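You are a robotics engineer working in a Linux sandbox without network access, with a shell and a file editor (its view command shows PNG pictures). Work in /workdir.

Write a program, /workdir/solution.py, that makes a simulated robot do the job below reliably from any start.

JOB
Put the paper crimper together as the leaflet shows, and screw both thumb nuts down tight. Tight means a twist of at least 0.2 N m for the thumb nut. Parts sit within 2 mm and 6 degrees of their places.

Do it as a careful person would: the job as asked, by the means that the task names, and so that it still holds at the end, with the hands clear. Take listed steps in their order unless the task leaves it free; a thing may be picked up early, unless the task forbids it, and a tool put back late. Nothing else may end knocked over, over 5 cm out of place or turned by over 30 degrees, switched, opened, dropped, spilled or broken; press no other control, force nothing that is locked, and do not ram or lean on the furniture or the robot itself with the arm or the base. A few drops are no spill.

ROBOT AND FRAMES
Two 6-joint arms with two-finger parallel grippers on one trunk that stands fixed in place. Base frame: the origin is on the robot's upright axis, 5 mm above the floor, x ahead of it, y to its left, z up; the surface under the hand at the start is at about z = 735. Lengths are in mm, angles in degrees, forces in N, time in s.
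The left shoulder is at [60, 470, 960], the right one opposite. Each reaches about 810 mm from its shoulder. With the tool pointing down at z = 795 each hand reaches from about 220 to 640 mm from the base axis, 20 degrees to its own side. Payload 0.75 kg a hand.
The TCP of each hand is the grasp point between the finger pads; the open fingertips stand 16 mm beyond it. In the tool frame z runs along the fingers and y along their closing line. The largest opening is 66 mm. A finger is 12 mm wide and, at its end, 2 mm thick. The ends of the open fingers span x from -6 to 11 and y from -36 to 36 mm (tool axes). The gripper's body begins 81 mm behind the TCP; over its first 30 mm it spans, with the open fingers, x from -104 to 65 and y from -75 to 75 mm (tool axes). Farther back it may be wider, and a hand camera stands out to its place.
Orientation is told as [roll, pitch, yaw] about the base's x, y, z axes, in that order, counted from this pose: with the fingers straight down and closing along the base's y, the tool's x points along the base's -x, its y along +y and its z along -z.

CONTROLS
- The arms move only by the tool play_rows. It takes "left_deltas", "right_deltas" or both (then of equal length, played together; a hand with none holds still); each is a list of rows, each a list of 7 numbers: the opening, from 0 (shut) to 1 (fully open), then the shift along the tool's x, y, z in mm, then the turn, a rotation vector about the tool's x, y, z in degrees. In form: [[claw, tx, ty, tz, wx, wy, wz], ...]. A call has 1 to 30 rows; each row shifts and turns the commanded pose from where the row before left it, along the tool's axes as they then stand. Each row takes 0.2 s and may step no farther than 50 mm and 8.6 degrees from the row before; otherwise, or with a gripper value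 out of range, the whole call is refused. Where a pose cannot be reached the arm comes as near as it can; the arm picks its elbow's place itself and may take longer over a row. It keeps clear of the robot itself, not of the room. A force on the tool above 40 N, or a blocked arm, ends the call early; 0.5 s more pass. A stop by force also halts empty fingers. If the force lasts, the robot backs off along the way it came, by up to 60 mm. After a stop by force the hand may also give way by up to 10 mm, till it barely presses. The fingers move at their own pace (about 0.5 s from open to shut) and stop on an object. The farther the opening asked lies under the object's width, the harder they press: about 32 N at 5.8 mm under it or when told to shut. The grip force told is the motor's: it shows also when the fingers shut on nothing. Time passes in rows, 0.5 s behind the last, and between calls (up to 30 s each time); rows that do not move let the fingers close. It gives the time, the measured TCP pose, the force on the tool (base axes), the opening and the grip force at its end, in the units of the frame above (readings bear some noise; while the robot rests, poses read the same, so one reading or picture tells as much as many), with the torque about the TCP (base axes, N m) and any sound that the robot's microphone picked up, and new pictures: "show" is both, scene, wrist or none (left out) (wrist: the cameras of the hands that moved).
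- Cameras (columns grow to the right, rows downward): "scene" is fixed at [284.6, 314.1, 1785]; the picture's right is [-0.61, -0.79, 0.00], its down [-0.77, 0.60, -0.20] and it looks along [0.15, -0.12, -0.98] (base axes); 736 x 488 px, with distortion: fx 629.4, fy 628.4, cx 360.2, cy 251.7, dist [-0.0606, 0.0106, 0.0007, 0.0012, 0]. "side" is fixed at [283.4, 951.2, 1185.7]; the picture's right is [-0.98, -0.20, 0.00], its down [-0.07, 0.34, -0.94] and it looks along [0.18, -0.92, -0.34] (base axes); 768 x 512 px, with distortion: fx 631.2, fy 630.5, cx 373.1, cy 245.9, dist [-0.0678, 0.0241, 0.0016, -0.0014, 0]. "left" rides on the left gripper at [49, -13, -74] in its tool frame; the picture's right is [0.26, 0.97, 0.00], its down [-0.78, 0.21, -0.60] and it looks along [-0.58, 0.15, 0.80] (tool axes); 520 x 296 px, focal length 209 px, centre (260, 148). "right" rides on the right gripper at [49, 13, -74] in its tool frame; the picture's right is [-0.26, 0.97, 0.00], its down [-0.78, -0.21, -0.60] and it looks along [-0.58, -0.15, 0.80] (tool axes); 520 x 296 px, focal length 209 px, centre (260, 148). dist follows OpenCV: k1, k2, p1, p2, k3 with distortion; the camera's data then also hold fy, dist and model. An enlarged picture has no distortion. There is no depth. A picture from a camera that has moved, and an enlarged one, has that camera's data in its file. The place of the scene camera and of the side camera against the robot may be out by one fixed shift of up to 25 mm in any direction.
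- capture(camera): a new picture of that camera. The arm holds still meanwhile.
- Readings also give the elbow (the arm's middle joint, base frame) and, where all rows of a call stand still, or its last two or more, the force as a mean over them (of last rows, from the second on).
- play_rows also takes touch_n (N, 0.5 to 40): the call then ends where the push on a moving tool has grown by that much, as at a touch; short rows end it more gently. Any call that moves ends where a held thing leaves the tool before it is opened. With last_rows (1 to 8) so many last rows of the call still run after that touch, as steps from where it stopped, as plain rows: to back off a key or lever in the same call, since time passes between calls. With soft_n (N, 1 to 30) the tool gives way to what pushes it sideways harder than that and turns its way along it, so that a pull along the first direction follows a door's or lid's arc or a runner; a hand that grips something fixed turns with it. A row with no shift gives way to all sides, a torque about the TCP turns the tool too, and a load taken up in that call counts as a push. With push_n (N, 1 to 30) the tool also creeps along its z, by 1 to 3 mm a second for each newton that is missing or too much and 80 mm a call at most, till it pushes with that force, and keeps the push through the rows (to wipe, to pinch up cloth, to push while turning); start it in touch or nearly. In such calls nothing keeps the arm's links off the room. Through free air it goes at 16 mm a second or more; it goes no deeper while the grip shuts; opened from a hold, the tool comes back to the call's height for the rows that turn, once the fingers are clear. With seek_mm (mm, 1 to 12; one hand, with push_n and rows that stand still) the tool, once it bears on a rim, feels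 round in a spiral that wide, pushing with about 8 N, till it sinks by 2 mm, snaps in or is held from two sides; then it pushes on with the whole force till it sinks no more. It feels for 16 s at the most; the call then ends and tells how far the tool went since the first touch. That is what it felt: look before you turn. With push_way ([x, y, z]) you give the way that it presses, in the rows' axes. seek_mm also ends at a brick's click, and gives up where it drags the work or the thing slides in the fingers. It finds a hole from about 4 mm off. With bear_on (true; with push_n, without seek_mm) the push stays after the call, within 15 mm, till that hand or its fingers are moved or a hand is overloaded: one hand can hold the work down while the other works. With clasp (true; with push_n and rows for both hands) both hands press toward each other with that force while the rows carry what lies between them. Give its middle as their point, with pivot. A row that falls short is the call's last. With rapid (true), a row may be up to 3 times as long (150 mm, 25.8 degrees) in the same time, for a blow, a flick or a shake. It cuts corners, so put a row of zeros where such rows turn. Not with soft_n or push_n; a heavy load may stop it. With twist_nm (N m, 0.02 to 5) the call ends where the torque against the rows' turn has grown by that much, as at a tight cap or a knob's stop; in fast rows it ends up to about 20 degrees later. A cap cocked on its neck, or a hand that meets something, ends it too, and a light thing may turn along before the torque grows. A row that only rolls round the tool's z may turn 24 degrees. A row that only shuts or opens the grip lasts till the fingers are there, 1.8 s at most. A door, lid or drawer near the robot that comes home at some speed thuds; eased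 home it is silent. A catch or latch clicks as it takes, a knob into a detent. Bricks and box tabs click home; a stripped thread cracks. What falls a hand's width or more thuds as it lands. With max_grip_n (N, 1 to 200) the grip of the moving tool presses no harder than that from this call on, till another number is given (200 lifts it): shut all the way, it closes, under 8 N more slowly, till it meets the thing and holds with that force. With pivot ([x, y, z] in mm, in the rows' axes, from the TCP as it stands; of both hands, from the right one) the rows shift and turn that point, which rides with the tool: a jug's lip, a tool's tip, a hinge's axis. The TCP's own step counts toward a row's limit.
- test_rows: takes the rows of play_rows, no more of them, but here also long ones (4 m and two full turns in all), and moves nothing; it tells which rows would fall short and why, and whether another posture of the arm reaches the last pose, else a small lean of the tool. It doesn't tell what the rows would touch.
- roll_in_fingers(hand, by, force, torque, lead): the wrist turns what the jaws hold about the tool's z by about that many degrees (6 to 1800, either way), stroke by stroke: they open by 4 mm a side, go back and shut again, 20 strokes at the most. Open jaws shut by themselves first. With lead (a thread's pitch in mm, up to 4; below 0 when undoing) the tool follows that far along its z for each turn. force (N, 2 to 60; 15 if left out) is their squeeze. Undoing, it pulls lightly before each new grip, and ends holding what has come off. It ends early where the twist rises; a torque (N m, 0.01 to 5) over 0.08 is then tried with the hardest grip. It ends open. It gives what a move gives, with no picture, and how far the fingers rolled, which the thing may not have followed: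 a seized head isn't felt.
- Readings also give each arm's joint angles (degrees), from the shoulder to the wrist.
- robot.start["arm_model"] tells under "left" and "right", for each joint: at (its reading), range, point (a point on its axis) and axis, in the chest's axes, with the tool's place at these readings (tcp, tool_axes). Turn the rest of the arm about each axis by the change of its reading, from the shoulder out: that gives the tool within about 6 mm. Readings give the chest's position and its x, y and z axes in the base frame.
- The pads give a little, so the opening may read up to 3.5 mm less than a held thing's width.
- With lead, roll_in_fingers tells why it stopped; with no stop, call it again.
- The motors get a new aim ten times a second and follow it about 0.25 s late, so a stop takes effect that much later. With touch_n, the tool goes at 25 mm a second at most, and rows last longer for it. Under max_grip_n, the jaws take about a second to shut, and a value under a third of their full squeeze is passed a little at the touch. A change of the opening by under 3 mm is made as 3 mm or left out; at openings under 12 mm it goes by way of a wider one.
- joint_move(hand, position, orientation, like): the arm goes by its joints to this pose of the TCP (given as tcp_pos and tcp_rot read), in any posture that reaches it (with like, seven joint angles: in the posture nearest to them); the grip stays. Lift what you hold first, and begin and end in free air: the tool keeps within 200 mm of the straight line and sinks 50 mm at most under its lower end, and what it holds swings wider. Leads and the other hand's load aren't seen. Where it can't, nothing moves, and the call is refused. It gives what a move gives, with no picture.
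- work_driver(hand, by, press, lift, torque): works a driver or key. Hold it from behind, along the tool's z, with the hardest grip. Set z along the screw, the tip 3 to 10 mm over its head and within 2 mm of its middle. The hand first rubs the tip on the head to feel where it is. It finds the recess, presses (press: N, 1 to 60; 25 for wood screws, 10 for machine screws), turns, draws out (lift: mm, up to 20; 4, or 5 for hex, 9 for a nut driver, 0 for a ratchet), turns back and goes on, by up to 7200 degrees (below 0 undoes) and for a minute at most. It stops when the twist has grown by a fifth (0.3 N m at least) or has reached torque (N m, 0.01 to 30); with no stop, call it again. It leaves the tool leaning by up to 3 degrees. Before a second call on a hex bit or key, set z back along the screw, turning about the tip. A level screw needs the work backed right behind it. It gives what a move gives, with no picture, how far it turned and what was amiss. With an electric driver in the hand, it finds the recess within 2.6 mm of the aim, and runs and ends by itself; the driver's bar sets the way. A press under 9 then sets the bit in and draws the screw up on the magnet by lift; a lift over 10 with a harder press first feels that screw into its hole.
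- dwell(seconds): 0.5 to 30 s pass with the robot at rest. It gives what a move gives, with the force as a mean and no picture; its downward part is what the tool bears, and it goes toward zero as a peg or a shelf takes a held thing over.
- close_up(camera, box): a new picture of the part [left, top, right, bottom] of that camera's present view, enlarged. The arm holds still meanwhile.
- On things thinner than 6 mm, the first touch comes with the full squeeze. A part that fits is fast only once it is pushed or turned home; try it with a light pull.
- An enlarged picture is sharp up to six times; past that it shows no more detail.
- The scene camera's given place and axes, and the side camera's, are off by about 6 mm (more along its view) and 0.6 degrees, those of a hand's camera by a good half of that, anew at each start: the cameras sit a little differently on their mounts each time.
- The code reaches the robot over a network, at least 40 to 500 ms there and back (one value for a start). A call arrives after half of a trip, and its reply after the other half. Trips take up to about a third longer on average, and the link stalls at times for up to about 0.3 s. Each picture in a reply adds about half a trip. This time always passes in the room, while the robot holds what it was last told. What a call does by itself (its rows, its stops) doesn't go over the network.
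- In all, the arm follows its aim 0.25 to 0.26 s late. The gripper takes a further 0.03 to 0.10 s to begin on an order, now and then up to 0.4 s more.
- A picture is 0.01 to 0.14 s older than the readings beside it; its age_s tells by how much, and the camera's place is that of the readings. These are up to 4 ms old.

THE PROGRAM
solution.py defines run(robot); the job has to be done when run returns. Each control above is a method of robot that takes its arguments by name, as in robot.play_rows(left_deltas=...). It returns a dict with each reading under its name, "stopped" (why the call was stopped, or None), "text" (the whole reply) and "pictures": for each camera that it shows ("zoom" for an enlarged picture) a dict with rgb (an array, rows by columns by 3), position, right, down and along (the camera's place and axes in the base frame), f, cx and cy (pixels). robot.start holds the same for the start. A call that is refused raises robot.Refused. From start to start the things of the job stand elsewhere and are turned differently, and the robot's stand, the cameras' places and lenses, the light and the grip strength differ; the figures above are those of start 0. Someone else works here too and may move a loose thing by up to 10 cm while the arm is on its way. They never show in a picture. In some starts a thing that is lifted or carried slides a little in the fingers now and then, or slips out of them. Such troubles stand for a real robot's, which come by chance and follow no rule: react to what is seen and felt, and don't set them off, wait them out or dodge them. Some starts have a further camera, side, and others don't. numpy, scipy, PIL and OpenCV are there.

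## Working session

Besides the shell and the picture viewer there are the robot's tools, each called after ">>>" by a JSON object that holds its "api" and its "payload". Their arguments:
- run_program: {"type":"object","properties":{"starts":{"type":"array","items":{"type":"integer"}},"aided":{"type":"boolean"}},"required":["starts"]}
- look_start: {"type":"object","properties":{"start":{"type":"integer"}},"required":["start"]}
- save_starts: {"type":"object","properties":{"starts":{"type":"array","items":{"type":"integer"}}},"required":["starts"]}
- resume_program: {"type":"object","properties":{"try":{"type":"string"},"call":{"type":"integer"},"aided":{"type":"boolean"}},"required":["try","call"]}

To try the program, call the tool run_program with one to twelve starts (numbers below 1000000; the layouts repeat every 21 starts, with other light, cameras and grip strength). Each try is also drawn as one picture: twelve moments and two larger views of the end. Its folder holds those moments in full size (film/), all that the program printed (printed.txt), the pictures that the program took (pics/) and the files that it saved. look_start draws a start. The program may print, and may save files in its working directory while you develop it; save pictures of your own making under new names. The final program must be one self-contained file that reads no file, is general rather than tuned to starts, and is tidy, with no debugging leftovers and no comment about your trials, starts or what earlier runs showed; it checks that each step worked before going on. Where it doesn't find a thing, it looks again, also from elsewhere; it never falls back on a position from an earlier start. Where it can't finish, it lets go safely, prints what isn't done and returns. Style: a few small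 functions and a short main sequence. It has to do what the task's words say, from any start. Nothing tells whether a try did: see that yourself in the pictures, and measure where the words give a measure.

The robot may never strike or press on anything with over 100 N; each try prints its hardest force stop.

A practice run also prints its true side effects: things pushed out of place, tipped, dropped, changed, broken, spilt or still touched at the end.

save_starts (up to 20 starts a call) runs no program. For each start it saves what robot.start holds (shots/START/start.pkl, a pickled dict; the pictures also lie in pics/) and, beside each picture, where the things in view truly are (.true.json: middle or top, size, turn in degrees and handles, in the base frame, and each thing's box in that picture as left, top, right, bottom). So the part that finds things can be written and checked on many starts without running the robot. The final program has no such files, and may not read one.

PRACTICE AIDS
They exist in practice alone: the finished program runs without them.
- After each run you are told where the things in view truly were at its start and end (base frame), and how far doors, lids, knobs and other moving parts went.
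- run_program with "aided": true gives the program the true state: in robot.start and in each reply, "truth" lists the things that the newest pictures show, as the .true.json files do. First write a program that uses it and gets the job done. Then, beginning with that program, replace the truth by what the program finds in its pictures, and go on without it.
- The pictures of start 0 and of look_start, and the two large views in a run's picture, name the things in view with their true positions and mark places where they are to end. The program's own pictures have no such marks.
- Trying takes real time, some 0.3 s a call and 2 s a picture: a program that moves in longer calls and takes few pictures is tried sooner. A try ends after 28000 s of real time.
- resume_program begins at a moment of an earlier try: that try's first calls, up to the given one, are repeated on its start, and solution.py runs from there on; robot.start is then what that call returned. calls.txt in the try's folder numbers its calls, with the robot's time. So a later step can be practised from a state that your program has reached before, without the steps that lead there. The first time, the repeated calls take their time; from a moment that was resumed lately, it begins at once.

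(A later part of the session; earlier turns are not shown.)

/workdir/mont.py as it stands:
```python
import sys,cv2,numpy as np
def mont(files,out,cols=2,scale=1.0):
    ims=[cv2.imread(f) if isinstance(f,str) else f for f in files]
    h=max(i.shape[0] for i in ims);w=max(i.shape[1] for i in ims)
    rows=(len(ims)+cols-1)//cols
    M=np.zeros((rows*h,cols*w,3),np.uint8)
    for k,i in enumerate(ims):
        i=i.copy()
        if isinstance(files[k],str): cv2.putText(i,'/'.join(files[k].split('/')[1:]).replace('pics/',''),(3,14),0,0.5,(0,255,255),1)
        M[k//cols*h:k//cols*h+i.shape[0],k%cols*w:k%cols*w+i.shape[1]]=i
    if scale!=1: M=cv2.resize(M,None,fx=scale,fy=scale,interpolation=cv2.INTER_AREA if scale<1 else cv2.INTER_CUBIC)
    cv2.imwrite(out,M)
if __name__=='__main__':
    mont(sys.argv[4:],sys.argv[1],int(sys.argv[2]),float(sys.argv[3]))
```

>>> {"api": "run_program", "payload": {"starts": [144,145,147,148,149,150,151,153,155,156,160,163]}}

```text
start 144: the program ran to its end; ended at 1589 s after 907 calls; force stops 0; side effects: none; picture: runs/036_start144/film.png
truly, at the start (base frame, mm): crimper frame middle [546.0, 235.0, 797.0], turned -77.0 degrees; drive roller middle [600.0, 43.0, 770.0], turned 98.0 degrees; upper roller middle [535.0, 40.0, 770.0], turned -73.0 degrees; bearing block middle [445.0, -292.0, 746.0], turned 81.0 degrees; bearing block middle [515.0, -135.0, 754.0], turned -119.0 degrees; top plate middle [469.0, 22.0, 762.0], turned -79.0 degrees; thumb nut middle [401.0, -144.0, 746.0], turned -67.0 degrees; thumb nut middle [614.0, -227.0, 746.0], turned -160.0 degrees; crimper parts board middle [553.0, -28.0, 757.0], turned -79.0 degrees; crimper leaflet middle [786.0, 182.0, 870.0], turned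 -85.0 degrees
truly, at the end (base frame, mm): crimper frame middle [515.0, 269.0, 797.0], turned -80.0 degrees; drive roller middle [516.0, 258.0, 785.0], turned 10.0 degrees; upper roller middle [515.0, 269.0, 814.0], turned -170.0 degrees; bearing block middle [508.0, 308.0, 827.0], turned -80.0 degrees; bearing block middle [521.0, 230.0, 827.0], turned 100.0 degrees; top plate middle [514.0, 270.0, 840.0], turned -80.0 degrees; thumb nut middle [540.0, 233.0, 852.0], turned -33.0 degrees; thumb nut middle [489.0, 305.0, 852.0], turned -52.0 degrees
A thumb nut is down, with 0.37 N m at the wrist.
A thumb nut is down, with 0.40 N m at the wrist.
The crimper is assembled and both thumb nuts are tight.

start 145: the program ran to its end; ended at 1269 s after 799 calls; force stops 0; side effects: none; picture: runs/036_start145/film.png
truly, at the start (base frame, mm): crimper frame middle [489.0, 323.0, 803.0], turned -101.0 degrees; drive roller middle [584.0, 88.0, 776.0], turned 88.0 degrees; upper roller middle [519.0, 96.0, 776.0], turned -84.0 degrees; bearing block middle [642.0, 164.0, 753.0], turned 120.0 degrees; bearing block middle [301.0, 107.0, 752.0], turned -166.0 degrees; top plate middle [451.0, 88.0, 768.0], turned -87.0 degrees; thumb nut middle [486.0, -12.0, 760.0], turned 160.0 degrees; thumb nut middle [283.0, 56.0, 752.0], turned 166.0 degrees; crimper parts board middle [527.0, 26.0, 763.0], turned -87.0 degrees; crimper leaflet middle [773.0, 316.0, 876.0], turned -89.0 degrees
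truly, at the end (base frame, mm): crimper frame middle [488.0, 323.0, 803.0], turned -101.0 degrees; drive roller middle [487.0, 314.0, 791.0], turned 169.0 degrees; upper roller middle [489.0, 323.0, 820.0], turned 169.0 degrees; bearing block middle [481.0, 284.0, 833.0], turned 79.0 degrees; bearing block middle [496.0, 362.0, 833.0], turned -101.0 degrees; top plate middle [488.0, 324.0, 846.0], turned -101.0 degrees; thumb nut middle [500.0, 281.0, 858.0], turned 146.0 degrees; thumb nut middle [477.0, 366.0, 858.0], turned -176.0 degrees
A thumb nut is down, with 0.36 N m at the wrist.
A thumb nut is down, with 0.38 N m at the wrist.
The crimper is assembled and both thumb nuts are tight.

start 147: the program ran to its end; ended at 1937 s after 1120 calls; force stops 0; side effects: none; picture: runs/036_start147/film.png
truly, at the start (base frame, mm): crimper frame middle [562.0, 288.0, 801.0], turned -94.0 degrees; drive roller middle [565.0, 66.0, 774.0], turned 87.0 degrees; upper roller middle [500.0, 76.0, 774.0], turned -84.0 degrees; bearing block middle [497.0, -111.0, 758.0], turned -7.0 degrees; bearing block middle [472.0, -69.0, 758.0], turned -72.0 degrees; top plate middle [432.0, 70.0, 766.0], turned -90.0 degrees; thumb nut middle [315.0, 104.0, 750.0], turned -107.0 degrees; thumb nut middle [344.0, -187.0, 750.0], turned -148.0 degrees; crimper parts board middle [506.0, 6.0, 761.0], turned -90.0 degrees; crimper leaflet middle [793.0, 250.0, 874.0], turned -97.0 degrees
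truly, at the end (base frame, mm): crimper frame middle [549.0, 310.0, 801.0], turned -93.0 degrees; drive roller middle [548.0, 299.0, 789.0], turned 177.0 degrees; upper roller middle [550.0, 310.0, 818.0], turned 177.0 degrees; bearing block middle [552.0, 349.0, 831.0], turned 87.0 degrees; bearing block middle [547.0, 270.0, 831.0], turned 87.0 degrees; top plate middle [549.0, 310.0, 844.0], turned -93.0 degrees; thumb nut middle [566.0, 268.0, 856.0], turned -114.0 degrees; thumb nut middle [533.0, 351.0, 856.0], turned -138.0 degrees
A thumb nut is down, with 0.38 N m at the wrist.
Trouble: the thumb nut is not where it was expected
Trouble: the thumb nut is tight, but not down on the plate
Trouble: the thumb nut is tight, but not down on the plate
Trouble: the thumb nut is tight, but not down on the plate
Trouble: the thumb nut is tight, but not down on the plate
A thumb nut is down, with 0.38 N m at the wrist.
The crimper is assembled and both thumb nuts are tight.

start 148: the program ran to its end; ended at 1860 s after 1154 calls; force stops 0; side effects: none; picture: runs/036_start148/film.png
truly, at the start (base frame, mm): crimper frame middle [566.0, 90.0, 789.0], turned -77.0 degrees; drive roller middle [569.0, -154.0, 762.0], turned 86.0 degrees; upper roller middle [504.0, -142.0, 762.0], turned -93.0 degrees; bearing block middle [363.0, -290.0, 738.0], turned -177.0 degrees; bearing block middle [491.0, -258.0, 746.0], turned 39.0 degrees; top plate middle [436.0, -146.0, 754.0], turned -91.0 degrees; thumb nut middle [499.0, -324.0, 746.0], turned 5.0 degrees; thumb nut middle [341.0, -163.0, 738.0], turned 40.0 degrees; crimper parts board middle [508.0, -212.0, 750.0], turned -91.0 degrees
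truly, at the end (base frame, mm): crimper frame middle [483.0, 220.0, 789.0], turned -79.0 degrees; drive roller middle [485.0, 210.0, 777.0], turned -169.0 degrees; upper roller middle [482.0, 221.0, 807.0], turned -169.0 degrees; bearing block middle [475.0, 259.0, 820.0], turned -79.0 degrees; bearing block middle [491.0, 182.0, 820.0], turned -79.0 degrees; top plate middle [483.0, 221.0, 832.0], turned -79.0 degrees; thumb nut middle [456.0, 256.0, 844.0], turned 57.0 degrees; thumb nut middle [509.0, 185.0, 844.0], turned 4.0 degrees; crimper parts board middle [507.0, -195.0, 750.0], turned -91.0 degrees
Trouble: the views do not agree
A thumb nut is down, with 0.37 N m at the wrist.
A thumb nut is down, with 0.37 N m at the wrist.
The crimper is assembled and both thumb nuts are tight.

start 149: the program ran to its end; ended at 1452 s after 815 calls; force stops 0; side effects: none; picture: runs/036_start149/film.png
truly, at the start (base frame, mm): crimper frame middle [543.0, 294.0, 802.0], turned -116.0 degrees; drive roller middle [583.0, 78.0, 775.0], turned 90.0 degrees; upper roller middle [517.0, 85.0, 775.0], turned -88.0 degrees; bearing block middle [471.0, -113.0, 759.0], turned 106.0 degrees; bearing block middle [467.0, 159.0, 752.0], turned -16.0 degrees; top plate middle [450.0, 75.0, 767.0], turned -86.0 degrees; thumb nut middle [480.0, -185.0, 751.0], turned -153.0 degrees; thumb nut middle [303.0, -14.0, 751.0], turned 113.0 degrees; crimper parts board middle [526.0, 15.0, 762.0], turned -86.0 degrees; crimper leaflet middle [790.0, 223.0, 876.0], turned -93.0 degrees
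truly, at the end (base frame, mm): crimper frame middle [541.0, 296.0, 802.0], turned -114.0 degrees; drive roller middle [536.0, 286.0, 790.0], turned 156.0 degrees; upper roller middle [541.0, 296.0, 819.0], turned -24.0 degrees; bearing block middle [557.0, 332.0, 832.0], turned -114.0 degrees; bearing block middle [525.0, 259.0, 832.0], turned 66.0 degrees; top plate middle [541.0, 295.0, 845.0], turned 66.0 degrees; thumb nut middle [540.0, 340.0, 857.0], turned -125.0 degrees; thumb nut middle [542.0, 251.0, 857.0], turned 136.0 degrees
A thumb nut is down, with 0.38 N m at the wrist.
A thumb nut is down, with 0.37 N m at the wrist.
The crimper is assembled and both thumb nuts are tight.

start 150: the program ran to its end; ended at 1440 s after 910 calls; force stops 0; side effects: none; picture: runs/036_start150/film.png
truly, at the start (base frame, mm): crimper frame middle [489.0, 314.0, 803.0], turned -77.0 degrees; drive roller middle [544.0, 117.0, 776.0], turned 102.0 degrees; upper roller middle [478.0, 115.0, 776.0], turned -86.0 degrees; bearing block middle [591.0, 119.0, 760.0], turned -178.0 degrees; bearing block middle [561.0, -156.0, 752.0], turned -40.0 degrees; top plate middle [412.0, 97.0, 768.0], turned -79.0 degrees; thumb nut middle [439.0, -158.0, 752.0], turned 33.0 degrees; thumb nut middle [567.0, 22.0, 760.0], turned -113.0 degrees; crimper parts board middle [496.0, 47.0, 763.0], turned -79.0 degrees; crimper leaflet middle [745.0, 332.0, 877.0], turned -89.0 degrees
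truly, at the end (base frame, mm): crimper frame middle [489.0, 314.0, 803.0], turned -77.0 degrees; drive roller middle [491.0, 304.0, 791.0], turned -167.0 degrees; upper roller middle [488.0, 314.0, 820.0], turned -167.0 degrees; bearing block middle [498.0, 275.0, 833.0], turned 103.0 degrees; bearing block middle [480.0, 353.0, 833.0], turned 103.0 degrees; top plate middle [488.0, 314.0, 846.0], turned -77.0 degrees; thumb nut middle [461.0, 348.0, 858.0], turned 108.0 degrees; thumb nut middle [516.0, 279.0, 858.0], turned -148.0 degrees
A thumb nut is down, with 0.31 N m at the wrist.
A thumb nut is down, with 0.31 N m at the wrist.
The crimper is assembled and both thumb nuts are tight.

start 151: the program ran to its end; ended at 1713 s after 1011 calls; force stops 0; side effects: none; picture: runs/036_start151/film.png
truly, at the start (base frame, mm): crimper frame middle [540.0, 245.0, 803.0], turned -89.0 degrees; drive roller middle [643.0, 57.0, 776.0], turned 95.0 degrees; upper roller middle [578.0, 59.0, 776.0], turned -78.0 degrees; bearing block middle [304.0, 3.0, 752.0], turned 8.0 degrees; bearing block middle [556.0, -205.0, 752.0], turned 68.0 degrees; top plate middle [511.0, 46.0, 768.0], turned -83.0 degrees; thumb nut middle [426.0, -133.0, 752.0], turned 113.0 degrees; thumb nut middle [501.0, -258.0, 752.0], turned -140.0 degrees; crimper parts board middle [591.0, -9.0, 764.0], turned -83.0 degrees
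truly, at the end (base frame, mm): crimper frame middle [529.0, 268.0, 803.0], turned -88.0 degrees; drive roller middle [529.0, 258.0, 791.0], turned -178.0 degrees; upper roller middle [529.0, 268.0, 820.0], turned -178.0 degrees; bearing block middle [530.0, 228.0, 833.0], turned 92.0 degrees; bearing block middle [527.0, 308.0, 833.0], turned -88.0 degrees; top plate middle [528.0, 269.0, 846.0], turned -88.0 degrees; thumb nut middle [549.0, 229.0, 858.0], turned 144.0 degrees; thumb nut middle [508.0, 307.0, 858.0], turned -58.0 degrees
A thumb nut is down, with 0.29 N m at the wrist.
A thumb nut is down, with 0.27 N m at the wrist.
The crimper is assembled and both thumb nuts are tight.

start 153: the program ran to its end; ended at 1688 s after 924 calls; force stops 0; side effects: none; picture: runs/036_start153/film.png
truly, at the start (base frame, mm): crimper frame middle [471.0, 233.0, 799.0], turned -98.0 degrees; drive roller middle [563.0, 47.0, 772.0], turned 89.0 degrees; upper roller middle [497.0, 57.0, 772.0], turned -95.0 degrees; bearing block middle [337.0, -28.0, 749.0], turned -165.0 degrees; bearing block middle [415.0, -163.0, 750.0], turned 141.0 degrees; top plate middle [429.0, 51.0, 764.0], turned -89.0 degrees; thumb nut middle [620.0, -218.0, 748.0], turned -85.0 degrees; thumb nut middle [622.0, -85.0, 752.0], turned 76.0 degrees; crimper parts board middle [503.0, -13.0, 760.0], turned -89.0 degrees
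truly, at the end (base frame, mm): crimper frame middle [469.0, 233.0, 799.0], turned -98.0 degrees; drive roller middle [468.0, 222.0, 787.0], turned 172.0 degrees; upper roller middle [469.0, 233.0, 817.0], turned 172.0 degrees; bearing block middle [464.0, 194.0, 830.0], turned -98.0 degrees; bearing block middle [475.0, 272.0, 830.0], turned -98.0 degrees; top plate middle [469.0, 233.0, 842.0], turned -98.0 degrees; thumb nut middle [456.0, 275.0, 854.0], turned 7.0 degrees; thumb nut middle [482.0, 191.0, 854.0], turned -91.0 degrees
Trouble: the bearing block is not where it was expected
A thumb nut is down, with 0.39 N m at the wrist.
A thumb nut is down, with 0.41 N m at the wrist.
The crimper is assembled and both thumb nuts are tight.

start 155: the program ran to its end; ended at 2321 s after 1469 calls; force stops 0; side effects: none; picture: runs/036_start155/film.png
truly, at the start (base frame, mm): crimper frame middle [556.0, 181.0, 802.0], turned -57.0 degrees; drive roller middle [612.0, -57.0, 775.0], turned 92.0 degrees; upper roller middle [547.0, -51.0, 775.0], turned -90.0 degrees; bearing block middle [394.0, -17.0, 751.0], turned -83.0 degrees; bearing block middle [690.0, -183.0, 753.0], turned 94.0 degrees; top plate middle [479.0, -61.0, 767.0], turned -86.0 degrees; thumb nut middle [569.0, -176.0, 759.0], turned 120.0 degrees; thumb nut middle [265.0, -90.0, 751.0], turned 34.0 degrees; crimper parts board middle [557.0, -121.0, 763.0], turned -86.0 degrees
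truly, at the end (base frame, mm): crimper frame middle [495.0, 218.0, 802.0], turned -58.0 degrees; drive roller middle [500.0, 209.0, 790.0], turned -148.0 degrees; upper roller middle [495.0, 218.0, 820.0], turned -148.0 degrees; bearing block middle [516.0, 184.0, 833.0], turned -58.0 degrees; bearing block middle [474.0, 251.0, 833.0], turned -58.0 degrees; top plate middle [496.0, 218.0, 845.0], turned -58.0 degrees; thumb nut middle [533.0, 194.0, 857.0], turned 151.0 degrees; thumb nut middle [458.0, 242.0, 857.0], turned 69.0 degrees
Trouble: the right arm stopped: stopped in row 7 (right hand): the held thing left the tool; the commanded pose is now the measured one
Trouble: the thumb nut does not get tight
A thumb nut is down, with 0.28 N m at the wrist.
Trouble: the left arm stopped: stopped in row 8 (left hand): the held thing left the tool; the commanded pose is now the measured one
A thumb nut is down, with 0.29 N m at the wrist.
The crimper is assembled and both thumb nuts are tight.

start 156: the program ran to its end; ended at 1834 s after 1056 calls; force stops 0; side effects: none; picture: runs/036_start156/film.png
truly, at the start (base frame, mm): crimper frame middle [534.0, 260.0, 793.0], turned -94.0 degrees; drive roller middle [594.0, 80.0, 766.0], turned 95.0 degrees; upper roller middle [528.0, 82.0, 766.0], turned -86.0 degrees; bearing block middle [638.0, -46.0, 750.0], turned 63.0 degrees; bearing block middle [436.0, -107.0, 744.0], turned 36.0 degrees; top plate middle [461.0, 69.0, 758.0], turned -83.0 degrees; thumb nut middle [548.0, -167.0, 742.0], turned 178.0 degrees; thumb nut middle [384.0, 105.0, 742.0], turned -142.0 degrees; crimper parts board middle [542.0, 14.0, 753.0], turned -83.0 degrees
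truly, at the end (base frame, mm): crimper frame middle [533.0, 260.0, 793.0], turned -94.0 degrees; drive roller middle [532.0, 249.0, 781.0], turned 176.0 degrees; upper roller middle [533.0, 260.0, 810.0], turned -3.0 degrees; bearing block middle [531.0, 220.0, 823.0], turned -94.0 degrees; bearing block middle [535.0, 299.0, 823.0], turned -94.0 degrees; top plate middle [533.0, 260.0, 836.0], turned -94.0 degrees; thumb nut middle [516.0, 301.0, 848.0], turned -147.0 degrees; thumb nut middle [550.0, 219.0, 848.0], turned -119.0 degrees
Trouble: the left arm stopped: stopped in row 6 (left hand): the held thing left the tool; the commanded pose is now the measured one
Trouble: the upper roller is not where it was expected
Trouble: no hand can take the bearing block
Trouble: the thumb nut is not where it was expected
A thumb nut is down, with 0.35 N m at the wrist.
A thumb nut is down, with 0.34 N m at the wrist.
The crimper is assembled and both thumb nuts are tight.

start 160: the program ran to its end; ended at 1636 s after 997 calls; force stops 0; side effects: none; picture: runs/036_start160/film.png
truly, at the start (base frame, mm): crimper frame middle [522.0, 234.0, 797.0], turned -90.0 degrees; drive roller middle [634.0, -20.0, 770.0], turned 82.0 degrees; upper roller middle [570.0, -5.0, 770.0], turned -86.0 degrees; bearing block middle [485.0, 104.0, 746.0], turned -159.0 degrees; bearing block middle [394.0, -78.0, 746.0], turned -129.0 degrees; top plate middle [502.0, -4.0, 762.0], turned -94.0 degrees; thumb nut middle [548.0, -197.0, 754.0], turned 150.0 degrees; thumb nut middle [637.0, 214.0, 746.0], turned 56.0 degrees; crimper parts board middle [570.0, -75.0, 758.0], turned -94.0 degrees
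truly, at the end (base frame, mm): crimper frame middle [500.0, 350.0, 797.0], turned -84.0 degrees; drive roller middle [501.0, 340.0, 785.0], turned -174.0 degrees; upper roller middle [500.0, 350.0, 815.0], turned -174.0 degrees; bearing block middle [504.0, 310.0, 828.0], turned -84.0 degrees; bearing block middle [496.0, 389.0, 828.0], turned -84.0 degrees; top plate middle [499.0, 350.0, 840.0], turned -84.0 degrees; thumb nut middle [477.0, 387.0, 852.0], turned -110.0 degrees; thumb nut middle [523.0, 312.0, 852.0], turned 45.0 degrees
A thumb nut is down, with 0.31 N m at the wrist.
A thumb nut is down, with 0.32 N m at the wrist.
The crimper is assembled and both thumb nuts are tight.

start 163: the program ran to its end; ended at 2450 s after 1420 calls; force stops 0; side effects: none; picture: runs/036_start163/film.png
truly, at the start (base frame, mm): crimper frame middle [427.0, 239.0, 790.0], turned -41.0 degrees; drive roller middle [621.0, 170.0, 763.0], turned 129.0 degrees; upper roller middle [566.0, 133.0, 763.0], turned -47.0 degrees; bearing block middle [802.0, 16.0, 739.0], turned -179.0 degrees; bearing block middle [449.0, -105.0, 739.0], turned -165.0 degrees; top plate middle [520.0, 83.0, 755.0], turned -47.0 degrees; thumb nut middle [302.0, 14.0, 739.0], turned 73.0 degrees; thumb nut middle [643.0, -86.0, 742.0], turned 53.0 degrees; crimper parts board middle [618.0, 86.0, 751.0], turned -47.0 degrees
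truly, at the end (base frame, mm): crimper frame middle [427.0, 239.0, 790.0], turned -41.0 degrees; drive roller middle [435.0, 233.0, 778.0], turned -131.0 degrees; upper roller middle [427.0, 240.0, 807.0], turned -131.0 degrees; bearing block middle [802.0, 16.0, 739.0], turned -179.0 degrees; bearing block middle [457.0, 213.0, 821.0], turned -41.0 degrees; top plate middle [520.0, 83.0, 755.0], turned -47.0 degrees; thumb nut middle [302.0, 14.0, 739.0], turned 73.0 degrees; thumb nut middle [643.0, -86.0, 742.0], turned 53.0 degrees; crimper leaflet middle [645.0, 475.0, 864.0], turned -51.0 degrees
Trouble: the bearing block is not where it was expected
Trouble: the bearing block is not where it was expected
Trouble: the bearing block is not where it was expected
Trouble: the bearing block is not where it was expected
Trouble: no bearing block is to be seen
Trouble: no bearing block is to be seen
Trouble: no bearing block is to be seen
Trouble: no bearing block is to be seen
Not done: fit the second bearing block, fit the top plate, screw the first thumb nut down, screw the second thumb nut down, put the parts board back
```

```bash
cd /workdir; python mont.py v/a.png 2 1 runs/036_start163/pics/000_scene.png runs/032_start121/pics/000_scene.png $(ls runs/036_start163/pics/000_side.png runs/032_start121/pics/000_side.png 2>/dev/null) runs/036_start163/film/11*.png; cat runs/036_start163/pics/000_scene.json | tr -d ' \n' | cut -c1-400
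```

```text
{"position":[195.0,-223.6,1751.8],"right":[0.7492,-0.6623,0.0],"down":[-0.6191,-0.7003,-0.3555],"along":[0.2354,0.2663,-0.9347],"f":512.9,"cx":360.2,"cy":251.7,"fy":512.1,"dist":[-0.0606,0.0106,0.0007,0.0012,0],"model":"radial","age_s":0.043}
```

View /workdir/v/a.png

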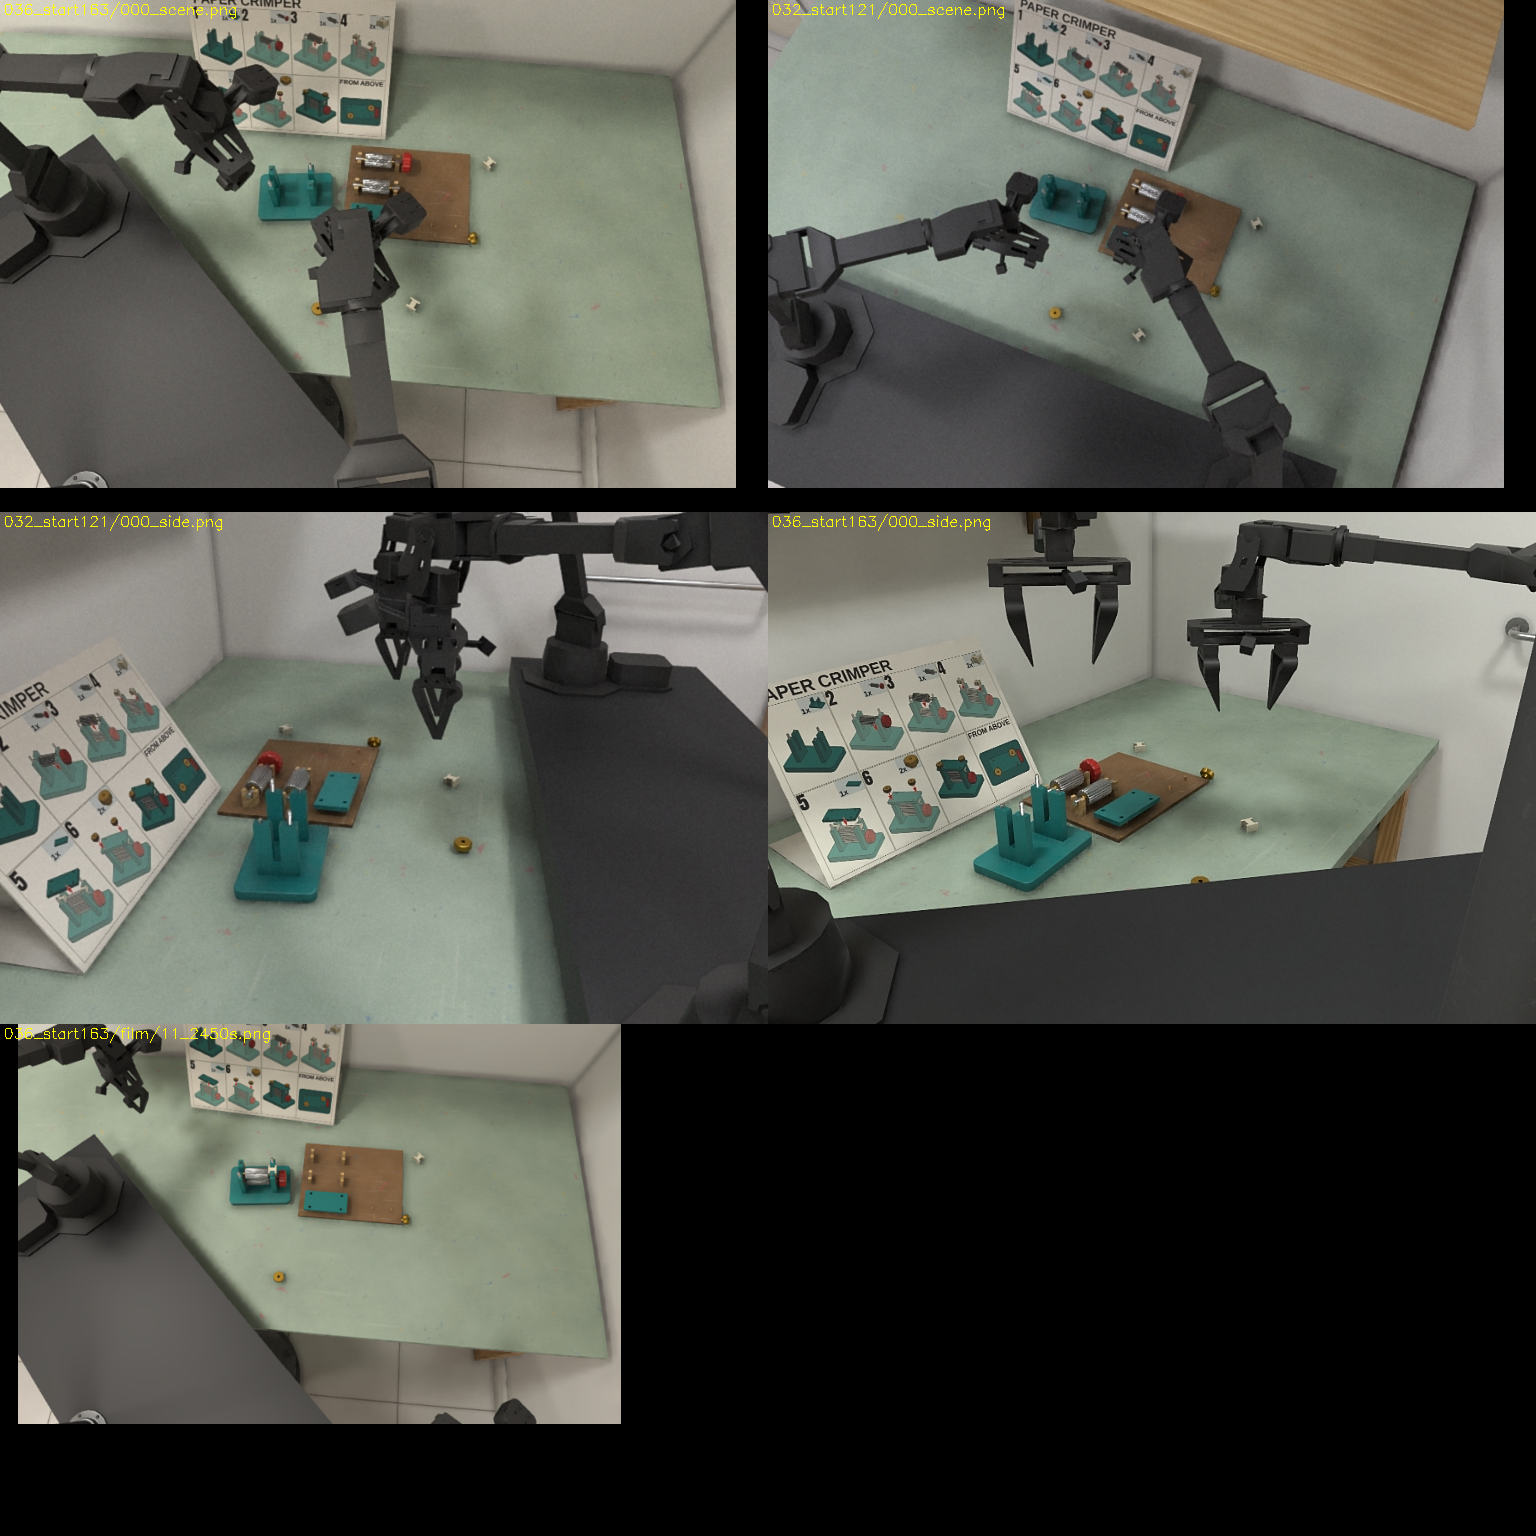

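```bash
cd /workdir && wc -l src/*.py && ls shots | tr '\n' ' '
```

```text
   74 src/a_geometry.py
  100 src/b_shapes.py
   79 src/c_models.py
  159 src/d_vision.py
  130 src/e_arm.py
   97 src/f_kinds.py
  142 src/g_cell.py
  151 src/h_travel.py
  216 src/i_plan.py
   87 src/j_handling.py
  144 src/k_assembly.py
  138 src/z_main.py
 1517 total
0 1 10 11 12 13 14 15 16 17 18 19 2 3 4 5 6 7 8 9 
```

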